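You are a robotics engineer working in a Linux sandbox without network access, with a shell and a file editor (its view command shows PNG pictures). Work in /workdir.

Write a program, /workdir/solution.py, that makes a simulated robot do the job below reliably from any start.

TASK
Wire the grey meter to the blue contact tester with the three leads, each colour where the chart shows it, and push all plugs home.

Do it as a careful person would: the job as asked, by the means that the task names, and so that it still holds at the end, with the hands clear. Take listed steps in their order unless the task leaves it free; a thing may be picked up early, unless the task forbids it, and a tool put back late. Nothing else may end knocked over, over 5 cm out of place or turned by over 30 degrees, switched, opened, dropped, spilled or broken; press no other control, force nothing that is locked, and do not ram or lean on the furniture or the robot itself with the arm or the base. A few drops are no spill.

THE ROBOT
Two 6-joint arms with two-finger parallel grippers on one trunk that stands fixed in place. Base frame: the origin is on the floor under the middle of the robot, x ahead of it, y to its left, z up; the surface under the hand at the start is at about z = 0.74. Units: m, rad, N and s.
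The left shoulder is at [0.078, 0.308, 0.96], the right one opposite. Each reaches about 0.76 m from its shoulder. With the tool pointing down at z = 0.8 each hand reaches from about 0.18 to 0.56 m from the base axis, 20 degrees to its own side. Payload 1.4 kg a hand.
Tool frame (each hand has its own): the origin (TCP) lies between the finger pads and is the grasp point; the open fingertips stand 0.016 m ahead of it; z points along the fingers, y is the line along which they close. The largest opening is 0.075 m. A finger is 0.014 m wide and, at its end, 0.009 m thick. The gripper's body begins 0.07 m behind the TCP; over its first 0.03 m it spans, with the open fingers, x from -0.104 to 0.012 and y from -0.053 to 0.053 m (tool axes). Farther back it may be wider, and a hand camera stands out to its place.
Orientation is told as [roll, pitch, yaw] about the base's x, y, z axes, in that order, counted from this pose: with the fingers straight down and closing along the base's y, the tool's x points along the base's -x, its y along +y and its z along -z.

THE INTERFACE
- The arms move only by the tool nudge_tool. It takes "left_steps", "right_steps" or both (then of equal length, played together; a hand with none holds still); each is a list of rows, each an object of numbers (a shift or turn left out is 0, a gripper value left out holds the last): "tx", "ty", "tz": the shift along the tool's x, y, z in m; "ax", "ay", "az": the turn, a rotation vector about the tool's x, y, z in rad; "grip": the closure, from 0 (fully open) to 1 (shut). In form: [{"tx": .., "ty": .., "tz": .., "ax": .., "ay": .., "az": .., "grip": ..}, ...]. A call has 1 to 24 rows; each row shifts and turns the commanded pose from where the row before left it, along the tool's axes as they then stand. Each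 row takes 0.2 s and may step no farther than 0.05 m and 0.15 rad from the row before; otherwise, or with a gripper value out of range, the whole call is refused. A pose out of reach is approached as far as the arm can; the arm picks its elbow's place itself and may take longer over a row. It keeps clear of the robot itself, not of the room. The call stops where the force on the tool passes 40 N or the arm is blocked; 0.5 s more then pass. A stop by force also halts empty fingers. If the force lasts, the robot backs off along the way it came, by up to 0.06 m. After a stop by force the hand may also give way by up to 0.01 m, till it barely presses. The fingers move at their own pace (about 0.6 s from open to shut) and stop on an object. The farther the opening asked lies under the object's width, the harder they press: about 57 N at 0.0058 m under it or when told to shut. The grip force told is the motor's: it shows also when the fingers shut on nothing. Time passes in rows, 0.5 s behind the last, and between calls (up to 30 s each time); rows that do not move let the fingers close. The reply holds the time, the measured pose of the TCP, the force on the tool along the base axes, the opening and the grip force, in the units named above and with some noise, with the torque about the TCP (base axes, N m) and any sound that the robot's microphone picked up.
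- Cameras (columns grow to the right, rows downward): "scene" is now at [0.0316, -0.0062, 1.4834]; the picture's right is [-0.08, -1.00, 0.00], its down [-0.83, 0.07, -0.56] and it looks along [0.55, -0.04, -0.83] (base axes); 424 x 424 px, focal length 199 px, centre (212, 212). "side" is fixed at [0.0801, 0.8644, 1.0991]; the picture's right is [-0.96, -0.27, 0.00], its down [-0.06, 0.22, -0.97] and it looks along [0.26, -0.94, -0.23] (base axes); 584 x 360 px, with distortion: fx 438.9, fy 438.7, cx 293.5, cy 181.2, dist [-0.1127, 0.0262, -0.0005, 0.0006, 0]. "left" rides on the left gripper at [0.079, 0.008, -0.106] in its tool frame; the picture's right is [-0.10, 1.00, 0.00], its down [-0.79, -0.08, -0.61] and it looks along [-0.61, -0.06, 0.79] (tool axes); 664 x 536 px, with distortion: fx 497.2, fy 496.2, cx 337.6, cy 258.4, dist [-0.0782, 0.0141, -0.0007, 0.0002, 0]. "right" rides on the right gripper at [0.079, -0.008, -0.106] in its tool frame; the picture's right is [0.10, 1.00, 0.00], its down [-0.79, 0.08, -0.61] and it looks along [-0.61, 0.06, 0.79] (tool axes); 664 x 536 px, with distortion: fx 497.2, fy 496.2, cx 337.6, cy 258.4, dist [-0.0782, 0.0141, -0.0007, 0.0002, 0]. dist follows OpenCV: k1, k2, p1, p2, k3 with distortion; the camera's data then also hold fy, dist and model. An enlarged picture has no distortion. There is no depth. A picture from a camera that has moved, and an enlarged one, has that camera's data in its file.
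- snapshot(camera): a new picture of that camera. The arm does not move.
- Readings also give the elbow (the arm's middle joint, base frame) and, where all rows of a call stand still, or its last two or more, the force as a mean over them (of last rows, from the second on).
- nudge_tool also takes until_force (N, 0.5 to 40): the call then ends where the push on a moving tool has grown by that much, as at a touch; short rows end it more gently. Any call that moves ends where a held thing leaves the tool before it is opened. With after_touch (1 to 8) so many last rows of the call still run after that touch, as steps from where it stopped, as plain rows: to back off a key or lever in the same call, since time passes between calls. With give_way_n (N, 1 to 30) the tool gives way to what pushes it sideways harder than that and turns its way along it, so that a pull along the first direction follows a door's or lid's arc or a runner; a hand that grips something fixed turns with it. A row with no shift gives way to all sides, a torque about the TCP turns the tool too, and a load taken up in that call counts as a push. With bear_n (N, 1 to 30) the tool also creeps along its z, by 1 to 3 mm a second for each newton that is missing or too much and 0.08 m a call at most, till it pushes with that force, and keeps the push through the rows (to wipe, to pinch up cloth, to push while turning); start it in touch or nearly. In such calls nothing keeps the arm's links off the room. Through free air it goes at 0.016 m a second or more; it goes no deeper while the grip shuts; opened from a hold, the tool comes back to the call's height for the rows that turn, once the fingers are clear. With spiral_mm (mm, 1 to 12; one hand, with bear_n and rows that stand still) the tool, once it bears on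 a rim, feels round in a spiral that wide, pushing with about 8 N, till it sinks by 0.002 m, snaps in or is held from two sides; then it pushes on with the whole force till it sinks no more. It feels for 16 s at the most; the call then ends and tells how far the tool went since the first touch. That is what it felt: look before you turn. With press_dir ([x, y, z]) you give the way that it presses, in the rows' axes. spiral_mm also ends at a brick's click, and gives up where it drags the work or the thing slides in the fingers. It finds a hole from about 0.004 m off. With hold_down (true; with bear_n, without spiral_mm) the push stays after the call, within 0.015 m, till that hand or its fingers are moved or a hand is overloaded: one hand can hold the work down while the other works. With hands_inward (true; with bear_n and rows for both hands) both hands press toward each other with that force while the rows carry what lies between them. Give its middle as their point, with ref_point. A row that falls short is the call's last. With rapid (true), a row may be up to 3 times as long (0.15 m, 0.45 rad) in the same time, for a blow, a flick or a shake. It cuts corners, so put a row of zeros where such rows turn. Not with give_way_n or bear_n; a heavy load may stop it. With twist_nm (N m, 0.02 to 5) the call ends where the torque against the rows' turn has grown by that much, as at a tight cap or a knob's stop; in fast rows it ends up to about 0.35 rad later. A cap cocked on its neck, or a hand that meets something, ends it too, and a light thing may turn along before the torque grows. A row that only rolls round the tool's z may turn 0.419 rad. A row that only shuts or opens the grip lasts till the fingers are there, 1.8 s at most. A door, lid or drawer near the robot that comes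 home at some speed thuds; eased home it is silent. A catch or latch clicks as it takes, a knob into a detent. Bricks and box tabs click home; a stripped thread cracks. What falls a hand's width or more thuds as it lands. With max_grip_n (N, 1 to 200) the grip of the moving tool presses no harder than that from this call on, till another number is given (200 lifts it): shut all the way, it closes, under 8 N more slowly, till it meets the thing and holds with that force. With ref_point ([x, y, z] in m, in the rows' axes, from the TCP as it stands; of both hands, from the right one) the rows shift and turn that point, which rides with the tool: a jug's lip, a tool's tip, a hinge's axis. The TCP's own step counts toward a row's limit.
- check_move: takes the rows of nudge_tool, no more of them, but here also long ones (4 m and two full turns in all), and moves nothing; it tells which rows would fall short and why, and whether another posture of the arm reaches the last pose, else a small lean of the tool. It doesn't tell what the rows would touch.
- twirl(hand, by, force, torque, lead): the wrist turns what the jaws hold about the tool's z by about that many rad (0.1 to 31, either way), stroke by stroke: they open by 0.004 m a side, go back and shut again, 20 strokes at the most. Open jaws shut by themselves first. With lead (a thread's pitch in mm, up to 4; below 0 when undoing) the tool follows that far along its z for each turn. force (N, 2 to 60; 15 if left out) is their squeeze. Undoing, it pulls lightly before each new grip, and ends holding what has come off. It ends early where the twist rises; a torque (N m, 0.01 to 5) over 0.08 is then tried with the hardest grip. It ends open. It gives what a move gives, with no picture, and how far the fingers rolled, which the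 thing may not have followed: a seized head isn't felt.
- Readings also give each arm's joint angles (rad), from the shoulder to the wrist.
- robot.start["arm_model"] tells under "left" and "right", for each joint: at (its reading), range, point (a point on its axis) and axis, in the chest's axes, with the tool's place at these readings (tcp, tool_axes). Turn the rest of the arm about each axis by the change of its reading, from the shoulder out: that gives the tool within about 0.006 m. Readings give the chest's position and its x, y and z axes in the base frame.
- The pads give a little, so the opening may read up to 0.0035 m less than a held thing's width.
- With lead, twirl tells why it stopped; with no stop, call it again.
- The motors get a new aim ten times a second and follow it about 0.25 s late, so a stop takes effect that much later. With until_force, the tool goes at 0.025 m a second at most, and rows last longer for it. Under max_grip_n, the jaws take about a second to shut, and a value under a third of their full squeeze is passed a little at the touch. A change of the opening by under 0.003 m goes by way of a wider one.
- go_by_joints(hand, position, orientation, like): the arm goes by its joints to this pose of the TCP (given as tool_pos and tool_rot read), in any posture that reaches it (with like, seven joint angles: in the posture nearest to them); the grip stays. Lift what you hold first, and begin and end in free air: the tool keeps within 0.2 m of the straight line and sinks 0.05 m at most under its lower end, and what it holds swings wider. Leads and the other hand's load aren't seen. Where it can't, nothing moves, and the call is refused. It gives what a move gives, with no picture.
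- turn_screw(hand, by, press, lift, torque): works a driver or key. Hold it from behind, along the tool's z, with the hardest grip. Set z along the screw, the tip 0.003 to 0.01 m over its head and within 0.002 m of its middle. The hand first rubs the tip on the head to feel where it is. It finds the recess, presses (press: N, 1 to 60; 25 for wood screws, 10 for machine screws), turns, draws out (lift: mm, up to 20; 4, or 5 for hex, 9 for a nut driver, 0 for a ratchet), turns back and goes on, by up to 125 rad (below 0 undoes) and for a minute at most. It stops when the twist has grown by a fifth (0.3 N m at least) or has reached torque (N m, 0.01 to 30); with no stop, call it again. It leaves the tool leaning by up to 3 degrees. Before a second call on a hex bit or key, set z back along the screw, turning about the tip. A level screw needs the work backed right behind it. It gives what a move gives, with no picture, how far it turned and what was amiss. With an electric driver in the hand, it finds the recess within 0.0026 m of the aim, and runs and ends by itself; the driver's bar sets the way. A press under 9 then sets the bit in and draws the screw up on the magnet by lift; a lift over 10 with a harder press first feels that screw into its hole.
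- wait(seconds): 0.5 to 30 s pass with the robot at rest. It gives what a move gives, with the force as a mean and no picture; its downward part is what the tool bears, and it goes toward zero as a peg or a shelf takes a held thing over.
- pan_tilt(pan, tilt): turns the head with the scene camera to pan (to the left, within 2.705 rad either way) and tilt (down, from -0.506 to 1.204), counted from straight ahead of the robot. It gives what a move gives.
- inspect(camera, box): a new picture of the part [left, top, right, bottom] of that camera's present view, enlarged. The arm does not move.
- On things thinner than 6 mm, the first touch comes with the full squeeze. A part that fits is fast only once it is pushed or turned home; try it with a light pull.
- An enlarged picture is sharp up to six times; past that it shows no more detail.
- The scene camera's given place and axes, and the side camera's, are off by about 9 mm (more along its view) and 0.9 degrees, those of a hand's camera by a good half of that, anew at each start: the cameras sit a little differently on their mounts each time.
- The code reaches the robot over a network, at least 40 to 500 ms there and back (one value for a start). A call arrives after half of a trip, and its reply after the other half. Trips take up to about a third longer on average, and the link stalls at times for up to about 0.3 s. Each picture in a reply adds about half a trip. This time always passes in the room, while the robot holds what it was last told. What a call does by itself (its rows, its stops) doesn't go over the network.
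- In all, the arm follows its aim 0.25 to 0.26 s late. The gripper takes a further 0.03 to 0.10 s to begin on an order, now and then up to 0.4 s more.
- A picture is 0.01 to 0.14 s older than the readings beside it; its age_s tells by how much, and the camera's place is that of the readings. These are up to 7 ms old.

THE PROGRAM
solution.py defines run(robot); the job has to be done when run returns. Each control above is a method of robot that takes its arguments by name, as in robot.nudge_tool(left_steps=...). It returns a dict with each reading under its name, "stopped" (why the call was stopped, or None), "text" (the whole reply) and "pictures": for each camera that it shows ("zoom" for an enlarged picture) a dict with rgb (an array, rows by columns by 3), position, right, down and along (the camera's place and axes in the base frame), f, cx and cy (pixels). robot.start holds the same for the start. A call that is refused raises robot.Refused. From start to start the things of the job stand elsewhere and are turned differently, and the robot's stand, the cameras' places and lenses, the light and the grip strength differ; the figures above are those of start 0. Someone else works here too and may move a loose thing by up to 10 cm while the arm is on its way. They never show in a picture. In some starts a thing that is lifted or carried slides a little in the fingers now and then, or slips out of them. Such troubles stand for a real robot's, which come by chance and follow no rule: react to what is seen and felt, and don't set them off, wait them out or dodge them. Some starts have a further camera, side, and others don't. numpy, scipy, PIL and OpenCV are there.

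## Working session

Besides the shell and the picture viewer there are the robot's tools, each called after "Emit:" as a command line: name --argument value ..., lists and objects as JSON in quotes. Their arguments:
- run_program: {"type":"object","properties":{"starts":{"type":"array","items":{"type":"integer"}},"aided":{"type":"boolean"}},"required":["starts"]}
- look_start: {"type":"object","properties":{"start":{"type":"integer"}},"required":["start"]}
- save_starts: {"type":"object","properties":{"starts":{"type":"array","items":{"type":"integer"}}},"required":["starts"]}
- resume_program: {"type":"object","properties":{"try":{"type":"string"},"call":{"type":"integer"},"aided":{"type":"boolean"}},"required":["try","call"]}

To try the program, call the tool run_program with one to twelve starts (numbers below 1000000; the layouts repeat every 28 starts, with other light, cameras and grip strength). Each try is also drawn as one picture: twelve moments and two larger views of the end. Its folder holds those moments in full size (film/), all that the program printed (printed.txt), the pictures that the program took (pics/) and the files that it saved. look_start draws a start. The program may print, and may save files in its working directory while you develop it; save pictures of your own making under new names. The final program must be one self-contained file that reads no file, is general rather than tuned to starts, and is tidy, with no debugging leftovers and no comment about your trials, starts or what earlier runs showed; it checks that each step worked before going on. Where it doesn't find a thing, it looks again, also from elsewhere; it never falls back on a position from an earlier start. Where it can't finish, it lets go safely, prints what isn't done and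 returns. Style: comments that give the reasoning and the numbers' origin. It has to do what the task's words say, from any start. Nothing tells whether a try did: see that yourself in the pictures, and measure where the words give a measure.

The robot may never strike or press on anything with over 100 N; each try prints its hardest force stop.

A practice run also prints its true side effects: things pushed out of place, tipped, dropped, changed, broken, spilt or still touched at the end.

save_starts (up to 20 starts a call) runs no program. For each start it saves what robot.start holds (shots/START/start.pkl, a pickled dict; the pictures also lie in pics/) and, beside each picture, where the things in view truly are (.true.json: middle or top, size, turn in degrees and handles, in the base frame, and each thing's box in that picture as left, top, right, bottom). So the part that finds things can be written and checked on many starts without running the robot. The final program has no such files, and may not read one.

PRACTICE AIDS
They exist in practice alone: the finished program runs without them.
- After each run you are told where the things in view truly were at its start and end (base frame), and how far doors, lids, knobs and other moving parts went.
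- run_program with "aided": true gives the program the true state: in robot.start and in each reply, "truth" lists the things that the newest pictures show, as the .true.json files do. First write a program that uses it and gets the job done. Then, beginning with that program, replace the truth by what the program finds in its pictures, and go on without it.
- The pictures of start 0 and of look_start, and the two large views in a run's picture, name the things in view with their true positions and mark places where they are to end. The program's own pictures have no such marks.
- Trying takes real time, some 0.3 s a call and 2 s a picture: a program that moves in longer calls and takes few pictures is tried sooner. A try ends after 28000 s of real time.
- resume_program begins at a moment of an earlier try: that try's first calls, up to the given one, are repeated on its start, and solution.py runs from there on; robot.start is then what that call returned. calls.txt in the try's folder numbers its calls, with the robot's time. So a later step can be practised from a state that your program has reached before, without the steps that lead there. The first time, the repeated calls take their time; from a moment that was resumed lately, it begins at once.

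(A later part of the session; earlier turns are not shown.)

```bash
cd /workdir && ls runs | tail -5 && wc -l src/*.py && cat runs/014_start14/trace.txt | cut -c1-220 | head -250
```

```text
011_start6
011_start8
012_start14
013_start20
014_start14
   92 src/10_geometry.py
  102 src/20_view.py
  152 src/30_boxes.py
  213 src/40_plugs.py
  100 src/45_survey.py
  237 src/50_arm.py
  136 src/55_room.py
  555 src/60_job.py
 1587 total
[19] loose {'red': [array([ 462., -335.,    0.]), array([470., 250.,   0.])], 'yellow': [array([499., 309.,   0.]), array([ 466., -188.,    0.])], 'black': [array([ 414., -249.,    0.]), array([ 185., -417.,  -90.])]}
[19] JOB ('yellow', 'tester', 3) right [ 466.2 -187.7  746.7    0.     0.     0. ] plug -0.01
[22] see yellow [ 461.8 -186.8  749.6   -0.2    0.6   -3. ] 0.96
[24] see yellow [ 463.9 -186.5  748.7    0.2    0.7   -3.5] 0.97
[24] plan plug -0.01 0.00 [-34.5   0.    9.1 180.   40.  180. ]
[33] grip 0.85 11.50 [-1.5 -1.3  2.1]
[35] held [-0.8  0.4 -0.7 -0.   1.2  0. ] [-33.9  -0.4   9.9 180.   41.2 180. ] 0.72
[37] face [0.5 2.9 1.7 0.5 0.2 0.4]
[38] held [ 2.9 -0.1 -0.4 -0.  -0.7  0. ] [-37.4  -0.3  11.  180.   40.5 180. ] 0.70
[40] face [ 0.4 -1.3  0.4 -0.1  0.1 -0.2]
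[45] held [-1.2  0.   0.1  0.   0.5  0. ] [-33.9  -0.4   9.9 180.   41.  180. ] 0.70
[46] face [-0.4  1.   0.2  0.  -0.1  0.1]
[54] push 2 [-16.6  -1.4  -0.3] [-7.7 -0.4  3.3] 
[55] push 2.00 [-16.6  -0.9  -0.3] [-7.9 -0.9  4.5] 
[56] push 3.50 [-16.1  -0.7   0.1] [-8.  -0.3  4.4] 
[57] push 5.00 [-15.6  -0.7   0.1] [-9.6 -1.1  5.5] 
[58] push 6.50 [-15.   -0.6   0.7] [-9.6 -0.6  6.9] 
[59] push 8.00 [-14.4  -0.8  -0.2] [-16.   -1.5   6.2] 
[60] relax [-16.7   0.3  -2.2] [-7.3 -0.8  6.2]
[66] held [ 0.4  0.1  2.  -0.  -3.8 -0. ] [-34.9  -0.4  10.6 180.   37.2 180. ] 0.67
[67] face [ 0.3 -0.4  0.5  0.1 -0.   0. ]
[75] push 2 [-13.9  -0.    1.2] [-7.6 -1.7  3.7] 
[76] push 2.00 [-12.1   0.2   1.4] [-3.4 -0.8  1.4] 
[77] push 2.00 [-10.3  -0.2   1.2] [-7.2  0.   4.8] 
[78] push 2.00 [-9.9 -0.7  0. ] [-7.1  0.3  8.3] 
[79] push 3.50 [-9.2 -0.3  0.3] [-6.1  1.1  6.5] 
[80] push 5.00 [-8.4 -0.7  0.4] [-8.8 -0.4  6.7] 
[81] push 5.00 [-8.4 -0.3  0.6] [-9.2 -1.   4.1] 
[82] push 6.50 [-7.4 -0.6  0.8] [-11.5   0.5   4.1] 
[83] push 6.50 [-7.2 -0.7  0.7] [-12.    0.7   6.6] 
[84] push 8.00 [-6.7 -0.5  0.6] [-11.2   0.2   6.4] 
[85] push 9.50 [-6.  -0.7  1.3] [-13.5   1.6   5.8] 
[86] push 11.00 [-5.6 -0.6  1.7] [-11.4  -0.6   4. ] 
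[87] push 12.50 [-4.  -0.5  1.7] [-11.5  -0.2   2.1] 
[88] push 12.50 [-1.8 -0.4  1.6] [-14.2  -1.4   2.6] snap
[89] relax [-4.8 -0.4 -1.1] [-5.1 -0.4  9. ]
[91] PRINT The yellow plug is in the tester's socket 4. True -0.00
[96] loose {'red': [array([470., 248.,   0.]), array([ 461., -335.,    0.])], 'yellow': [array([499., 311.,  10.])], 'black': [array([ 415., -249.,    0.]), array([ 185., -417.,  -90.])]}
[96] JOB ('black', 'meter', 3) right [ 415.2 -248.7  746.7    0.     0.     0. ] plug -0.01
[98] see black [ 406.7 -249.8  750.3    2.5    2.9   -2.7] 0.81
[100] see black [ 410.8 -249.3  745.4   -3.2   -2.1   -3.4] 0.74
[100] plan plug -0.01 0.00 [-34.2   0.    8.6 180.   45.  180. ]
[108] grip 1.11 12.10 [-0.7  0.1  1.5]
[110] held [ 6.   0.1 -1.   0.   0.7 -0. ] [-40.4  -0.1  10.3 180.   45.7 180. ] 0.55
[114] face [ 4.2  5.6  2.2 -0.2 -0.2 -0. ]
[115] held [ 3.1 -0.  -4.2  0.   4.5  0. ] [ -42.    -0.1   10.8 -180.    50.2 -180. ] 0.53
[117] face [-1.7  3.1  1.   0.1  0.2  0.3]
[121] held [ 4.   0.  -0.2 -0.  -0.2  0. ] [ -43.5   -0.1   11.  -180.    50.  -180. ] 0.56
[122] face [ 1.2 -1.8  0.8  0.  -0.  -0.3]
[127] push 2 [-13.9   0.2   1.6] [ 0.1  1.2 -0.3] 
[128] push 2.00 [-11.4  -0.4   0.3] [-2.6  0.4 -0.2] 
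[129] push 2.00 [-9.7 -0.6 -0.2] [-5.3 -3.2  2.5] 
[130] push 2.00 [-8.  -0.7 -0.3] [-4.3 -1.4  1.9] 
[131] push 2.00 [-6.8 -0.5 -0.3] [-6.7 -2.1  3.8] 
[132] push 2.00 [-5.9 -0.9 -0.4] [-7.3 -1.2  3.5] 
[133] push 2.00 [-5.7 -0.9 -0.2] [-7.  -1.2  2.7] 
[134] push 3.50 [-4.7 -1.2 -0. ] [-6.4  1.   3.6] 
[135] push 3.50 [-4.7 -1.2 -0.1] [-6.   0.4  3.8] 
[136] push 5.00 [-4.3 -1.1  0.1] [-10.1  -1.8   2.8] 
[137] push 6.50 [-3.4 -1.1  0.7] [-7.5  2.   2.9] 
[138] push 6.50 [-3.2 -1.6  0.3] [-11.5  -1.2   3.6] 
[139] push 8.00 [-1.3 -1.1  0.9] [-7.7  0.6  0.6] 
[140] push 8.00 [-0.  -1.1  0.7] [-9.9 -1.8  0.5] snap
[141] relax [-1.6 -0.5 -0.6] [-4.2 -0.8  2.6]
[143] PRINT The black plug is in the meter's socket 4. True -0.00
[149] loose {'red': [array([470., 247.,   0.]), array([ 462., -335.,    0.])], 'yellow': [array([498., 310.,  10.])], 'black': [array([ 185., -417.,  -90.])]}
[149] JOB ('red', 'meter', 0) left [470.2 247.3 746.7   0.    0.    0. ] plug -0.01
[152] see red [467.6 252.9 744.5  -0.8  -0.1   0.6] 0.93
[155] see red [466.3 250.1 746.9  -0.1   1.1   0.5] 0.92
[155] plan plug -0.01 0.00 [-34.2   0.    8.6 180.   45.  180. ]
[163] grip 1.53 11.90 [-0.6 -0.3  1.6]
[165] held [ 1.7 -0.5 -0.2  0.   2.  -0. ] [ -36.3    0.5    9.1 -180.    47.  -180. ] 0.62
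[169] face [-3.9 -7.7  4.2 -1.   0.1 -0.4]
[170] held [ 1.7 -0.1 -0.2 -0.  -0.6  0. ] [ -36.3    0.6    9.5 -180.    46.4 -180. ] 0.61
[172] face [ 0.3  0.3 -0.2  0.2  0.2  0.1]
[175] held [ 0.5 -0.1  0.7 -0.  -1.3  0. ] [ -34.9    0.6    9.3 -180.    45.1 -180. ] 0.67
[176] face [-0.3 -0.6  0.7 -0.1 -0.  -0.1]
[178] push 2 [-15.1  -0.5   1.8] [-0.8  0.7 -1.3] 
[179] push 2.00 [-13.1   0.5   1.2] [-4.3  1.6  1.8] 
[180] push 2.00 [-11.1   0.3   1.3] [-3.1  1.6  2. ] 
[181] push 2.00 [-9.4  0.7  0.9] [-6.8  1.6  4.7] 
[182] push 2.00 [-8.7  0.8  0.9] [-7.3  1.7  4.6] 
[183] push 3.50 [-8.   1.   1.2] [-8.   0.   6.1] 
[184] push 5.00 [-7.1  0.9  2. ] [-9.8  0.4  1.9] 
[185] push 5.00 [-5.9  1.1  1.6] [-8.9  1.3  3.3] 
[186] push 5.00 [-5.2  0.9  1.6] [-9.4  1.   1.8] 
[187] push 6.50 [-3.1  1.   2.2] [-6.  -0.4  2.6] snap
[188] relax [-4.4  1.   0.1] [-7.9  1.4  6. ]
[190] PRINT The red plug is in the meter's socket 1. True -0.00
[196] loose {'red': [array([ 459., -338.,  -20.])], 'yellow': [array([499., 310.,  10.])], 'black': [array([ 185., -417.,  -90.])]}
[196] JOB ('red', 'tester', 1) right [ 459.4 -337.6  746.7    0.     0.   -20. ] plug -0.01
[198] see red [ 458.7 -336.3  741.3   -2.7   -0.1  -15. ] 0.94
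[201] see red [ 460.4 -335.   740.9   -0.3    1.   -15.4] 0.95
[201] plan plug -0.01 0.00 [-34.5   0.    9.1 180.   40.  180. ]
[209] grip 1.97 12.20 [-0.9  0.3  2.6]
[211] held [-4.7  0.4  1.  -0.   1.5 -0. ] [-30.   -0.4   9.2 180.   41.5 180. ] 0.67
[215] face [-1.  -3.  -4.2 -0.3 -0.3 -0.6]
[216] held [ 3.2 -0.1 -0.4  0.  -0.7 -0. ] [-35.5  -0.2  10.6 180.   40.8 180. ] 0.67
[218] face [ 0.7 -0.9  1.2 -0.  -0.4 -0.2]
[221] held [ 1.5 -0.1 -0.4 -0.   0.2  0. ] [-34.6  -0.2  10.3 180.   41.  180. ] 0.68
[222] face [-0.1  0.2  0.7  0.   0.   0.1]
[230] push 2 [-16.2   0.1   0.1] [-4.8  0.2  3.2] 
[231] push 2.00 [-16.1  -0.3  -0.3] [-6.7  0.2  3.9] 
[232] push 3.50 [-15.9   0.1   0.3] [-9.1 -2.   2.9] 
[233] push 5.00 [-15.2  -0.1   1.1] [-6.6  0.6  4.3] 
[234] push 6.50 [-9.8 -0.1  2. ] [-2.9  0.5 -4.8] 
[235] push 6.50 [-7.5 -0.1  1.6] [-9.9 -0.9  0.4] 
[236] push 6.50 [-5.2 -0.5  1.6] [-10.    0.7   1. ] 
[237] push 6.50 [-2.6 -0.1  1.4] [-10.7  -1.3   2.6] snap
[238] relax [-3.9 -0.4  0.2] [-5.9  0.4  5.2]
[240] PRINT The red plug is in the tester's socket 2. True -0.00
[245] loose {'red': [], 'yellow': [array([499., 310.,  10.])], 'black': [array([ 185., -417.,  -90.])]}
[245] JOB ('yellow', 'meter', 1) left [499.  309.8 746.7   0.    0.   10. ] plug -0.01
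[247] see yellow [495.2 319.1 742.4   3.4  -0.6  10.1] 0.96
[250] see yellow [494.5 313.1 743.4   1.4  -0.1   9.5] 0.95
[250] plan plug -0.01 0.00 [-34.2   0.    8.6 180.   45.  180. ]
[258] grip 1.43 11.60 [0.  0.2 1.1]
[260] held [ 1.3 -0.5  0.8  0.  -1.  -0. ] [-35.4   0.5   9.9 180.   44.  180. ] 0.65
[264] face [-0.1 -0.2 -0.3 -0.1 -0.3  0.2]
[265] held [ 1.5 -0.1 -0.4  0.   0.   0. ] [ -35.6    0.5   10.  -180.    44.  -180. ] 0.67
[267] face [-0.1  1.   0.2  0.1  0.   0.1]
[271] held [ 1.7 -0.1  0.4  0.  -1.2  0. ] [ -35.7    0.5   10.1 -180.    42.8 -180. ] 0.67
[272] face [-0.8 -1.3  0.2  0.  -0.  -0.1]
[275] push 2 [-15.7   0.2   0.6] [-5.7  2.5  3.2] 
[276] push 2.00 [-15.4   0.7   0.9] [-4.9  2.2  2.9] 
[277] push 3.50 [-14.5   1.1   0.6] [-7.3  0.9  5. ] 
[278] push 3.50 [-14.5   1.2   0.1] [-11.2   3.    7.8] 
[279] push 5.00 [-13.9   1.3   0.3] [-13.2   4.    8.3] 
[280] push 6.50 [-13.5   1.4   0.2] [-14.    4.3   7. ] 
[281] push 8.00 [-13.1   1.5   0.3] [-11.4   0.9   6.7] 
[282] push 9.50 [-7.3  1.   2. ] [-4.6  0.9 -3.4] 
[283] push 9.50 [-4.6  1.6  1.2] [-13.7   3.4   2.9] 
[284] push 9.50 [-2.1  1.7  1.1] [-11.4   2.5   1.4] 
[285] push 9.50 [-0.4  1.8  1.3] [-14.8   3.4   5.5] snap
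[286] relax [-3.   0.9 -1.1] [-6.7  1.1  9.1]
[288] PRINT The yellow plug is in the meter's socket 2. True -0.00
[294] loose {'red': [], 'yellow': [], 'black': [array([447., 121., -60.])]}
[294] JOB ('black', 'tester', 0) left [447.  120.8 746.7   0.    0.  -60. ] plug 3.72
[297] see black [442.9 122.7 737.9   3.   -0.7 -59.7] 0.89
[300] see black [440.9 122.7 743.2  -2.4   1.3 -59.3] 0.93
[300] plan plug 3.34 30.00 [-33.    0.    8.6 180.   45.  180. ]
[311] grip 4.30 12.00 [ 0.1 -1.2  4.2]
[313] held [ 1.  -0.3 -0.9  0.   3.9 -0. ] [ -34.8    0.3   11.5 -180.    48.9 -180. ] 0.33
[316] PRINT Trying again: the left arm did not get where it was sent.
[333] loose {'red': [], 'yellow': [], 'black': [array([ 185., -417.,  -90.])]}
[496] PRINT Not done: the black plug is not in the tester's socket 1.
```

```bash
cd /workdir && cat src/60_job.py
```

```text
# ---------------------------------------------------------------- grasps

Job = collections.namedtuple("Job", "colour box socket")
# kind: "plug" if the plug can go into its socket as it is taken, "carry" if it must be laid somewhere else
# first, "drag" if only its lead can be taken. thing: the frame of the plug or of that piece of lead. grasp: the
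# tool in that frame once the fingers are shut. skew: by how much the hand comes down turned from that.
Plan = collections.namedtuple("Plan", "cost kind hand thing grasp skew opening")

OPENING = 22 * MM                     # 4 mm to spare on each side of a plug, and clear of the next socket
ENTERED = 3 * MM - PIN                # with the body's front nearer the face than this, the pin is in its hole
HOLDING = (10.5 * MM, 13.8 * MM)      # a plug held by its flats reads 12 mm


def tip_height(tool):
    return apply(tool, [TIP, TIP * [-1, 1, 1]])[:, 2].min()


def grasp_at(lean, back, depth=FLAT - 0.5 * MM):
    """The tool in a plug's frame, so far behind the body's front, with its tips this deep under the axis."""
    return pose(leaning(lean), [-back, 0, -depth - tip_height(pose(leaning(lean)))])


def overhang(grasp, box):
    """How far the fingers stand out ahead of the plug's body, under the height of this box's top."""
    points = apply(grasp, FINGER)
    return points[points[:, 2] < BOX_TOP[box] + MM, 0].max()


def plugging_grasps(box):
    """(drawback, grasp) for plugging in. The fingers are wide, so the hand has to lean for the plug to go
    home with them 2.7 mm off the face; by more than 45 degrees, the camera would lie on the table. Where the
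    plate is in the camera's way, a steep hand with a shallow grip passes over both the plate and the low
    tester, and sets the pin in half way."""
    for drawback, lean in [(0, 45)] if box == "meter" else [(0, 40), (0.15, 45), (0.3, 35)]:
        yield drawback, grasp_at(lean * DEG, overhang(grasp_at(lean * DEG, 0), box) + 2.7 * MM)
    for drawback, lean in [] if box == "meter" else [(1.5, 18), (1.6, 15), (1.8, 12)]:
        yield drawback, grasp_at(lean * DEG, 29 * MM, 3 * MM)


def carrying_grasps(back, depth):
    """Grasps from either end that only serve to move a plug, with the pads this far behind its front."""
    for lean, way in itertools.product(np.array([15, 0, 30, 45, -8]) * DEG, (0, np.pi)):
        yield level([-back, 0, 0], way) @ grasp_at(lean, TIP[2] * np.sin(lean), depth)


def skewed(grasp, skew):
    """The grasp turned about the place where the pads meet the plug. Shutting turns the plug to them."""
    pads = apply(grasp, [0, 0, 10 * MM]) * [1, 1, 0]
    return level(pads, skew) @ shift(*-pads) @ grasp


AHEAD = pose(leaning(0))              # turns a tool's frame so that its x points ahead


def cost_of(option):
    return option[0]


def above(frame, *heights):
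    return [shift(z=height * MM) @ frame for height in heights]


def around(plug, margin):
    return apply(plug, cuboid((REAR - TAIL - margin, margin), (-FLAT - margin, FLAT + margin), (-FLAT, FLAT)))


# ---------------------------------------------------------------- the job

class Wiring:
    ROUNDS = 22                       # six plugs, and plenty to spare for moving them and trying again

    def __init__(self, robot):
        self.robot = robot
        self.hands = [Hand(robot, side) for side in ("left", "right")]
        self.room = Room(self.hands)
        self.jobs = []
        self.head_error = np.zeros(3)     # where the head sees the boxes, less where the hands do
        self.ground = None                # the table as the head saw it last
        self.loose = {}                   # colour: the frames of its plugs that lie on the table
        self.failures = []                # (colour, frame, whether a plug was there) of picks that failed

    def open_jobs(self):
        return [job for job in self.jobs if job not in self.room.seated]

    # ------------------------------------------------------------ getting to know the room

    def park(self, roll=90 * DEG, but=None):
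        """Raise both hands out of the head's view, with their cameras turned inward by roll. They swing
        inward only, since a wall may stand close beside the robot."""
        for hand, inward in zip(self.hands, (-1, 1)):
            base = hand.chain.points[0]
            bearing = np.arctan2(*(hand.chain.tool[:3, 3] - base)[1::-1])
            goal = level([*base[:2], 1.3], inward * np.clip(inward * bearing, 0, 15 * DEG)) \
                @ pose(leaning(75 * DEG) @ turn([0, 0, inward * roll]), [0.31, 0, 0])
            if hand is but or np.abs(hand.pose - goal).max() < 0.1:
                continue
            if self.room.wall is None:
                ends = hand.chain.solve([hand.read, goal])[0]
                hand.move(*[hand.chain.forward(angles)[0] for angles in np.linspace(*ends, 13)[1:]], step=45 * MM)
            else:
                self.room.travel(hand, goal)

    def find_boxes(self):
        """The boxes, the wall and the chart, as the head sees them. True once all are known."""
        room = self.room
        whole = View(self.robot.snapshot(camera="scene")["pictures"]["scene"])
        # Both the tester and the chart's panel are blue; thrown onto the table the tester is the nearer.
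        patches = [whole.on_plane(patch[0], UP * SOCKET_Z, UP) for patch in blue_patches(whole.rgb)]
        if not patches:
            return False
        near = min(patches, key=np.linalg.norm)
        view = enlarged(self.robot, apply(level(near, np.arctan2(near[1], near[0])),
                                          cuboid((-0.25, 0.1), (-0.3, 0.4), (-0.045, 0))))
        room.boxes = boxes_in(view, near)
        if len(room.boxes) < 2:
            return False
        meter, tester = room.boxes["meter"], room.boxes["tester"]
        middle = level([*(meter + tester)[:2, 3] / 2, TABLE], heading_of(meter + tester))
        patch, _ = view.flatten(grid(middle, 0, np.arange(-0.14, -0.03, 0.005), 1, np.arange(-0.2, 0.2, 0.005)))
        wall = wall_in(view, middle, np.median(patch, axis=(0, 1)))
        room.wall = middle @ shift(y=-0.7) if wall is None else wall
        room.middle = level(middle[:3, 3], heading_of(room.wall))
        if not self.jobs:
            frame = room.middle @ shift(0.2)                  # the chart hangs just behind the boxes
            chart = chart_in(enlarged(self.robot, apply(frame, cuboid((0, 0), (-0.35, 0.35), (0.15, 0.45)))), frame)
            self.jobs = [Job(colour, box, socket) for colour, sockets in (chart or {}).items()
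                         for box, socket in zip(("meter", "tester"), sockets)]
        return bool(self.jobs)

    def study_face(self, hand, name):
        """Look at a bare face from close by. This levels the hand and keeps the face's pattern."""
        room, box = self.room, self.room.boxes[name]
        stations = room.easiest(hand, [
            box @ level([0, side, 0], swing * DEG) @ pose(leaning(lean * DEG), [-back, 0, height])
            for lean, back, height in ((35, 0.11, 0.11), (25, 0.11, 0.14), (15, 0.06, 0.11))
            for swing in (0, 15, -15, 30, -30) for side in (0, 0.04, -0.04)], 20 * MM)
        if not stations:
            return None
        for station in stations[:3]:
            room.travel(hand, station)
            if not hand.mount_known:
                hand.find_mount(hand.look())
            view = hand.look(apply(box, cuboid((0, 0), (-0.14, 0.14), (-0.06, 0.05))))
            for _, frame, pixels in socket_rows(view, box[:3, 3], 0.17):
                frame = fit_rings(view, frame, pixels) if face_name(view, frame) == name else None
                if frame is not None:
                    room.faces.setdefault(name, Face(view, frame))
                    return hand.level_on(frame, heading_of(box))
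        raise Trouble(f"the {hand.side} hand does not see the {name}'s sockets")

    def get_ready(self):
        """Find the boxes, read the chart, and level each hand on the box on its side. Where only one arm
        reaches the boxes, it studies both."""
        room = self.room
        for hand in self.hands:
            hand.find_mount(View(self.robot.start["pictures"][hand.side]))
        pan, tilt = self.robot.start["head pan, tilt"]
        for roll, aside in ((90, 0), (45, 0.15), (0, -0.15), (90, 0.6), (90, -0.6), (90, 0)):
            try:
                self.park(roll * DEG)
                if aside or room.boxes:
                    self.robot.pan_tilt(pan=pan + aside, tilt=tilt)
                for hand in self.hands:
                    if not hand.mount_known:
                        hand.find_mount(hand.look())
                if not self.find_boxes():
                    continue
                errors = {}
                for name, hands in (("meter", self.hands), ("tester", self.hands[::-1])):
                    for hand in hands:
                        seen = self.study_face(hand, name)
                        if seen is not None:
                            errors[name], room.boxes[name] = (room.boxes[name] - seen)[:3, 3], seen
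                            self.park()
                            break
                # The head's error is much the same for both boxes, unless one was moved meanwhile.
                if len(errors) == 2 and np.linalg.norm(errors["meter"] - errors["tester"]) < 35 * MM:
                    self.head_error = (errors["meter"] + errors["tester"]) / 2
                    room.wall, room.middle = (shift(*-self.head_error) @ frame for frame in (room.wall, room.middle))
                    return True
            except Trouble as trouble:
                print(f"Looking again: {trouble}.")
        return False

    def survey(self):
        """Check that the boxes and the seated plugs are still in place, and find the loose plugs."""
        room = self.room
        self.park()
        view = enlarged(self.robot, apply(room.middle, cuboid((-0.28, 0.14), (-0.47, 0.47), (0, 0))))
        view.frame = shift(*-self.head_error) @ view.frame
        for name, frame in room.boxes.items():
            seen = room.faces[name].search(view, frame)
            if seen is not None:
                place = view.on_plane(view.pixels(seen[:3, 3]), UP * SOCKET_Z, UP)
                if np.linalg.norm(place - frame[:3, 3]) > 20 * MM:
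                    room.boxes[name] = level(place, heading_of(seen))
        self.ground = Ground(view, (room.middle @ shift(-0.05))[:3, 3], 0.5, room)
        self.loose = {colour: [] for colour in COLOURS}
        self.note_plugs(self.ground)
        trace("loose", {colour: [eul(f)[[0, 1, 5]].round() for f in frames] for colour, frames in self.loose.items()})

    def note_plugs(self, ground):
        """Add the likeliest plugs of a picture to the loose ones, as far as any are missing. True if it added one."""
        before = sum(map(len, self.loose.values()))
        for colour, frames in self.loose.items():
            wanted = sum(job.colour == colour for job in self.open_jobs())
            known = [place for other, place, real in self.failures if other == colour and not real]
            for score, frame in ground.plugs(colour) if len(frames) < wanted else []:
                if score > 0.6 and len(frames) < wanted and all(distance(frame, place) > 10 * MM for place in known) \
                        and all(distance(frame, other) > 35 * MM for other in frames):
                    frames.append(frame)
        return sum(map(len, self.loose.values())) > before

    # ------------------------------------------------------------ planning

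    def able(self):
        return [hand for hand in self.hands if hand.levelled]

    def plugging_strain(self, hand, job, grasp):
        socket, deepest = self.room.socket(job), max(overhang(grasp, job.box) + 2.7 * MM, 0)
        return self.room.strain(hand, [socket @ shift(-back, 0, up) @ grasp for back, up in
                                       ((deepest, 0), (30 * MM, 0), (35 * MM, 40 * MM))], OPENING, 1.5 * MM)

    def picking(self, kind, hand, thing, grasp, cost):
        """The best plan to take a lying thing into this grasp."""
        best = Plan(np.inf, kind, hand, thing, grasp, 0.0, OPENING)
        for skew in np.array([0, 10, -10, 20, -20, 30, -30, 40, -40]) * DEG:
            least = cost + abs(skew) / (12 * DEG)
            if least < best.cost:
                opening = OPENING + 20 * MM * abs(np.sin(skew))       # a skewed plug takes more room
                strain = self.room.strain(hand, above(thing @ skewed(grasp, skew), 0, 25, 50), opening)
                best = min(best, best._replace(cost=least + strain, skew=skew, opening=opening), key=cost_of)
        return best

    def plan(self, job, plug, hands, kinds=("plug", "carry", "drag")):
        """The best way to get at a plug for this job; None if there is none. The fixed costs (4.5 and 7) stand
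        for the further steps and risks of carrying and dragging."""
        plans = [Plan(np.inf, *[None] * 6)]
        for hand, (drawback, grasp) in itertools.product(hands, plugging_grasps(job.box)):
            cost = drawback + self.plugging_strain(hand, job, grasp) - 0.9    # the face is always near
            if cost < min(plans, key=cost_of).cost:
                plans.append(self.picking("plug", hand, plug, grasp, cost))
        if "carry" in kinds and min(plans, key=cost_of).cost > 4.5:
            plans += [self.picking("carry", hand, plug, grasp, 4.5)
                      for hand in hands for grasp in carrying_grasps(BODY / 2, FLAT - 0.5 * MM)]
        for i, piece in enumerate(self.ground.lead(job.colour, plug) if "drag" in kinds else []):
            cost = 7 + 0.1 * i + 12 * self.litter_beside(piece, 0)
            if i >= 2 and cost < min(plans, key=cost_of).cost:
                plans += [self.picking("drag", hand, piece, grasp, cost)
                          for hand in hands for grasp in carrying_grasps(0, CABLE - 0.3 * MM)]
        best = min(plans, key=cost_of)
        return best if best.cost < np.inf else None

    def litter_beside(self, frame, middle):
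        """How much other leads cover the table where the fingers come down beside this place (mm)."""
        return sum(self.ground.litter(frame, (middle - 15, middle + 15), span) for span in ((11, 22), (-22, -11)))

    def choose(self):
        """(job, plug, plan) to go on with: a plug that lies clear of other leads and has not failed before,
        and of these one near the middle, where the leads of seated plugs will come to hang. The left end of a
        lead goes to the left box, so that no lead is looped."""
        def leftward(frame):
            return (inverse(self.room.middle) @ frame)[1, 3]
        options = []
        for colour, plugs in self.loose.items():
            jobs = sorted((job for job in self.open_jobs() if job.colour == colour),
                          key=lambda job: leftward(self.room.socket(job)))
            if len(plugs) == 1 and leftward(plugs[0]) > 0:
< truncated lines 269-287 >
...             best = min(best, (cost + (8 if plan is None else plan.cost), poses[-1]), key=cost_of)
        return best[1]

    # ------------------------------------------------------------ picking and laying down

    def look_down(self, hand, point, heading):
        stations = self.room.lookouts(hand, point, heading)
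        if not stations:
            raise Trouble(f"the {hand.side} hand cannot look there")
        self.room.travel(hand, stations[0])

    def see_plug(self, hand, colour, plug, reach, swing):
        """The pose of the lying plug that the hand's camera shows within reach (m) and swing (degrees) of this."""
        view, middle = hand.look(around(plug, reach)), plug @ shift(-BODY / 2)
        ground = Ground(view, middle[:3, 3], reach + 50 * MM, self.room)
        match = colour_match(view.rgb, ground.table, colour)
        for _, frame in ground.plugs(colour, heading_of(plug) + np.arange(-swing, swing + 1, 10) * DEG):
            if distance(frame @ shift(-BODY / 2), middle) < 1.5 * reach:
                frame, outline = fit_plug(view, match, frame, [0.15, 0.1, 0.3, 0.03, 0.03, 0.012],
                                          np.array([4, 2.5, 1.2, 0.7, 0.5, 0.4]) * MM)
                trace("see", colour, eul(frame), outline)
                if outline > 0.4:
                    return level(frame[:3, 3], heading_of(frame))
        raise Trouble(f"the hand's camera does not show the {colour} plug")

    def search(self):
        """Look over the table with the hands for plugs that the head does not see, first where the plate or a
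        box hides it from the head. True if one was found."""
        room, looked = self.room, []
        points = grid(shift(z=FLAT) @ room.middle, 0, np.arange(-0.3, 0.13, 0.04), 1, np.arange(-0.5, 0.5, 0.04))
        points = points[room.on_table(points) & (room.gaps(points + 0.07 * UP) > 8 * MM)]
        for point in sorted(points, key=lambda point: (room.in_sight(self.ground.eye, point), np.linalg.norm(point))):
            hand = min(self.able(), key=lambda hand: np.linalg.norm(hand.chain.points[0] - point))
            bearing = np.arctan2(*(point - hand.chain.points[0])[1::-1])
            if any(np.linalg.norm(point - other) < 75 * MM for other in looked) \
                    or not room.lookouts(hand, point, bearing):
                continue
            looked.append(point)
            self.park(but=hand)
            self.look_down(hand, point, bearing)
            ground = Ground(hand.look(), point, 0.15, room)
            if self.note_plugs(ground):
                return True
        return False

    def pick(self, job, plug, plan):
        """Take up the plug, after two closer looks. Returns the plan that was carried out."""
        hand, first = plan.hand, plug
        hand.grip(plan.opening)
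        self.look_down(hand, apply(plug, [-BODY / 2, 0, 0]), heading_of(plug @ skewed(plan.grasp, plan.skew) @ AHEAD))
        self.failures.append((job.colour, first, False))
        plug = self.see_plug(hand, job.colour, plug, 45 * MM, 180)
        self.failures[-1] = (job.colour, first, True)
        plan = self.plan(job, plug, [hand], ("plug", "carry"))
        if plan is None:
            raise Trouble(f"the fingers have no room at the {job.colour} plug")
        hand.grip(plan.opening)
        self.room.travel(hand, *above(plug @ skewed(plan.grasp, plan.skew), 30))
        plug = self.see_plug(hand, job.colour, plug, 18 * MM, 20)
        target = plug @ skewed(plan.grasp, plan.skew)
        trace("plan", plan.kind, plan.cost, plan.skew / DEG, eul(plan.grasp))
        if self.room.strain(hand, [target], plan.opening, 0) == np.inf:
            raise Trouble(f"the fingers have no room at the {job.colour} plug")
        high = hand.lower(target, tip_height(plan.grasp) + FLAT)
        hand.grip(0)
        trace("grip", high * 1000, hand.opening * 1000, hand.force)
        if not HOLDING[0] < hand.opening < HOLDING[1]:
            raise Trouble(f"the fingers did not get the {job.colour} plug by its flats")
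        hand.held = inverse(shift(z=high) @ plan.grasp)
        hand.move(*above(hand.pose, 45))
        self.check_held(hand, job.colour)
        self.failures.pop()
        return plan

    def check_held(self, hand, colour):
        """Measure how the plug sits in the fingers; it may have slid or slipped out."""
        view = hand.look(around(hand.pose @ hand.held, 8 * MM))
        if hand.opening < HOLDING[0]:
            hand.held = None
            raise Trouble(f"the {colour} plug slipped out of the fingers")
        guess = hand.pose @ hand.held
        plug, fit = held_plug(view, guess)
        trace("held", eul(inverse(guess) @ plug), eul(inverse(plug) @ hand.pose), fit)
        # The picture tells the distance from the camera only to 2 mm: take over no more than the excess.
        sight = unit(guess[:3, 3] - view.frame[:3, 3])
        farther = (plug @ shift(REAR) - guess @ shift(REAR))[:3, 3] @ sight
        hand.held = inverse(hand.pose) @ shift(*-sight * np.clip(farther, -2.5 * MM, 2.5 * MM)) @ plug

    def lay_down(self, hand, job):
        """Lay the held plug on a bare part of the table, from where it can be plugged in."""
        room, places = self.room, []
        lean = np.arctan2(hand.held[2, 0], abs(hand.held[0, 0]))
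        for x, y, heading in itertools.product((-0.05, -0.08, -0.11), np.arange(-0.3, 0.31, 0.03), range(-60, 61, 20)):
            spot = room.middle @ level([x, y, FLAT], heading * DEG)
            # A plug that has slid in the fingers must not make the hand lean more than the camera allows.
            target = spot @ pose(turn([0, max(lean - 45 * DEG, 0), 0])) @ inverse(hand.held)
            lowest = min(tip_height(target), apply(target @ hand.held, BODY_CORNERS)[:, 2].min())
            cost = 20 * self.ground.litter(spot, (-50, 15), (-25, 25)) + abs(heading) / 60 + 4 * distance(spot, hand.pose)
            places.append((cost, spot, above(shift(z=TABLE + 0.5 * MM - lowest) @ target, 35, 0), hand))
        target = self.best_place(job, places)
        if target is None:
            raise Trouble("there is no free place for the plug")
        room.travel(hand, *above(target, 35))
        hand.lower(target)
        self.release(hand)

    def release(self, hand):
        hand.grip(OPENING + 4 * MM)
        hand.held = None
        hand.move(*above(hand.pose, 35))

    def drag(self, job, plug, plan):
        """Draw a plug that the fingers cannot get at over the table by its lead, gently held."""
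        hand, piece = plan.hand, plan.thing
        self.failures.append((job.colour, plug, True))
        hand.grip(plan.opening)
        self.look_down(hand, piece[:3, 3], heading_of(piece @ skewed(plan.grasp, plan.skew) @ AHEAD))
        ground = Ground(hand.look(around(piece @ shift(BODY / 2), 35 * MM)), piece[:3, 3], 60 * MM, self.room)
        piece = ground.lead_at(job.colour, [piece @ level([0, side * MM, 0], bend * DEG) @ shift(7 * MM)
                                            for side in range(-18, 19) for bend in range(-30, 31, 10)])
        if piece is None:
            raise Trouble(f"the hand's camera does not show the {job.colour} lead")
        target, places = piece @ shift(-7 * MM) @ skewed(plan.grasp, plan.skew), []
        for length, bend in itertools.product(np.arange(0.04, 0.17, 0.02), np.arange(-75, 76, 15) * DEG):
            # The plug trails the hand, so it ends on the line from the hand to where it lies now.
            way = -length * turn(UP * bend) @ piece[:3, 0]
            end = piece[:3, 3] + way
            ahead = unit((plug[:3, 3] - end) * [1, 1, 0])
            spot = level(end + ahead * distance(plug, piece) + UP * (FLAT - CABLE), np.arctan2(ahead[1], ahead[0]))
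            if self.room.on_table(end) and self.room.gaps(np.linspace(plug[:3, 3], spot[:3, 3], 9)).min() > 0:
                places.append((5 * length + abs(bend) + 10 * self.ground.litter(spot, (-40, -10), (-22, 22)), spot,
                               [shift(*way * share + UP * 5 * MM) @ target for share in (0.3, 0.6, 1)], hand))
        goal = self.best_place(job, places)
        if goal is None or self.room.strain(hand, [target], plan.opening, 0) == np.inf:
            raise Trouble(f"there is no room to draw the {job.colour} lead")
        self.room.travel(hand, *above(target, 25))
        high = hand.lower(target, 0.3 * MM)
        hand.grip(2 * MM)
        trace("drag", high * 1000, hand.opening * 1000, eul(target), eul(goal))
        if not 2.3 * MM < hand.opening < 5.5 * MM:
            raise Trouble(f"the fingers did not get the {job.colour} lead alone")
        hand.move(*above(hand.pose, 5), shift(z=high) @ goal, step=10 * MM)
        self.release(hand)

    # ------------------------------------------------------------ plugging in

    def see_socket(self, hand, job, reach):
        """Bring the box's frame and the hand's levelling up to date from the face."""
        box, face = self.room.boxes[job.box], self.room.faces[job.box]
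        view = hand.look()
        seen = face.track(view, box, reach)
        if seen is None:
            seen = face.search(view, box)
            seen = None if seen is None else face.track(view, seen, 12 * MM)
        if seen is None:
            raise Trouble(f"the {job.box}'s face is not in sight")
        trace("face", eul(inverse(box) @ seen))
        moved = distance(seen, box) > 25 * MM
        self.room.boxes[job.box] = hand.level_on(seen, heading_of(seen if moved else box))
        return moved

    def push(self, hand, socket, deepest):
        """Push the plug along its axis, harder where it does not go on, until it snaps home or has come to the
        deepest place allowed. It slides with 5 to 10 N and snaps at about 14 N; at 31 N the box would slide.
        Returns whether it snapped, and where the body's front stands before the face (0 is home)."""
        grasp, force, snapped = inverse(hand.held), 2, False
        lead = (hand.aim - hand.read)[:3, 3]
        depth = (inverse(socket) @ hand.pose @ hand.held)[0, 3]
        while not snapped and depth < deepest and max(force + 4, -hand.force @ socket[:3, 0]) < (22 if depth > ENTERED else 14):
            goal = socket @ shift(depth + MM)
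            hand.press(goal @ grasp, goal[:3, 3], socket[:3, 0] * force, lead)
            place = (inverse(socket) @ hand.pose @ hand.held)[:3, 3]
            trace("push", force, place * 1000, socket[:3, :3].T @ hand.force, hand.heard)
            if place[0] < ENTERED:                            # not yet in the hole: keep the pin before it
                lead = lead - 0.5 * socket[:3, 1:3] @ place[1:]
            force += 1.5 * (place[0] - depth < 0.8 * MM)
            depth, snapped = place[0], "snap" in hand.heard
        goal = socket @ shift(depth)
        hand.press(goal @ grasp, goal[:3, 3], np.zeros(3), lead)
        trace("relax", (inverse(socket) @ hand.pose @ hand.held)[:3, 3] * 1000, socket[:3, :3].T @ hand.force)
        return snapped, depth

    def plug_in(self, hand, job):
        room = self.room

        def station(back, left=0.0, up=0.0):
            return room.socket(job) @ shift(-back * MM, left * MM, up * MM) @ inverse(hand.held)
        room.travel(hand, station(35, up=40))
        if self.see_socket(hand, job, 20 * MM):
            room.travel(hand, station(35, up=40))
            self.see_socket(hand, job, 10 * MM)
        self.check_held(hand, job.colour)
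        if room.strain(hand, [station(28), station(11)], hand.opening, 0) == np.inf:
            raise Trouble(f"the {job.colour} plug cannot go in as it is held")
        hand.move(station(28))
        self.see_socket(hand, job, 10 * MM)
        # The hole takes a pin from about 1.5 mm off. Should it stand on the rim, try round that place.
        for left, up in ((0, 0), (0, 0), (0, 1.5), (0, -1.5), (1.5, 0), (-1.5, 0)):
            hand.settle(station(21), MM)
            self.check_held(hand, job.colour)
            self.see_socket(hand, job, 6 * MM)
            hand.settle(station(17, left, up), 0.5 * MM)
            spare = -overhang(inverse(hand.held), job.box)
            socket = room.socket(job) @ shift(0, left * MM, up * MM)
            snapped, depth = self.push(hand, socket, 4 * MM if spare > 0 else spare - 1.5 * MM)
            if depth > ENTERED:
                break
        else:
            hand.move(station(28))
            raise Trouble(f"the {job.colour} plug does not find its hole")
        for _ in range(2):
            if not snapped:
                # The fingers stand at the face: take the plug farther back, by its tail if need be.
                grasp = inverse(hand.held)
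                grasp = shift(-max(overhang(grasp, job.box) + 5 * MM, 3 * MM)) @ grasp
                hand.grip(OPENING)
                hand.settle(socket @ shift(depth) @ grasp, 0.7 * MM)
                hand.grip(0)
                trace("regrip", hand.opening * 1000, eul(grasp))
                hand.held = inverse(grasp)
                snapped, depth = self.push(hand, socket, 4 * MM)
        hand.grip(OPENING)
        hand.held = None
        room.seated.add(job)
        hand.move(shift(*-12 * MM * socket[:3, 0] + 45 * MM * UP) @ hand.pose, step=10 * MM)
        print(f"The {job.colour} plug is in the {job.box}'s socket {job.socket + 1}.", snapped, depth)

    # ------------------------------------------------------------ the whole

    def let_go(self, hand, job):
        """After a trouble: lay down what the hand still holds, and free the fingers."""
        try:
            if hand.held is not None:
                self.lay_down(hand, job)
        except Trouble as trouble:
            print(f"Letting go where the hand is: {trouble}.")
        if hand.opening < HOLDING[1] or hand.held is not None:
            self.release(hand)

    def work(self):
        if not self.get_ready():
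            print("Not done: the boxes or the chart were not found, so nothing is wired.")
            return
        for _ in range(self.ROUNDS):
            self.survey()
            if not self.open_jobs():
                break
            choice = self.choose() or (self.search() and self.choose())
            if not choice:
                break
            job, plug, plan = choice
            trace("JOB", tuple(job), plan.hand.side, eul(plug), plan.kind, plan.cost)
            try:
                self.park(but=plan.hand)
                if plan.kind == "drag":
                    self.drag(job, plug, plan)
                elif self.pick(job, plug, plan).kind == "carry":
                    self.lay_down(plan.hand, job)
                else:
                    self.plug_in(plan.hand, job)
            except Trouble as trouble:
                print(f"Trying again: {trouble}.")
                self.let_go(plan.hand, job)
        for job in self.open_jobs():
            print(f"Not done: the {job.colour} plug is not in the {job.box}'s socket {job.socket + 1}.")


def run(robot):
    Wiring(robot).work()
```

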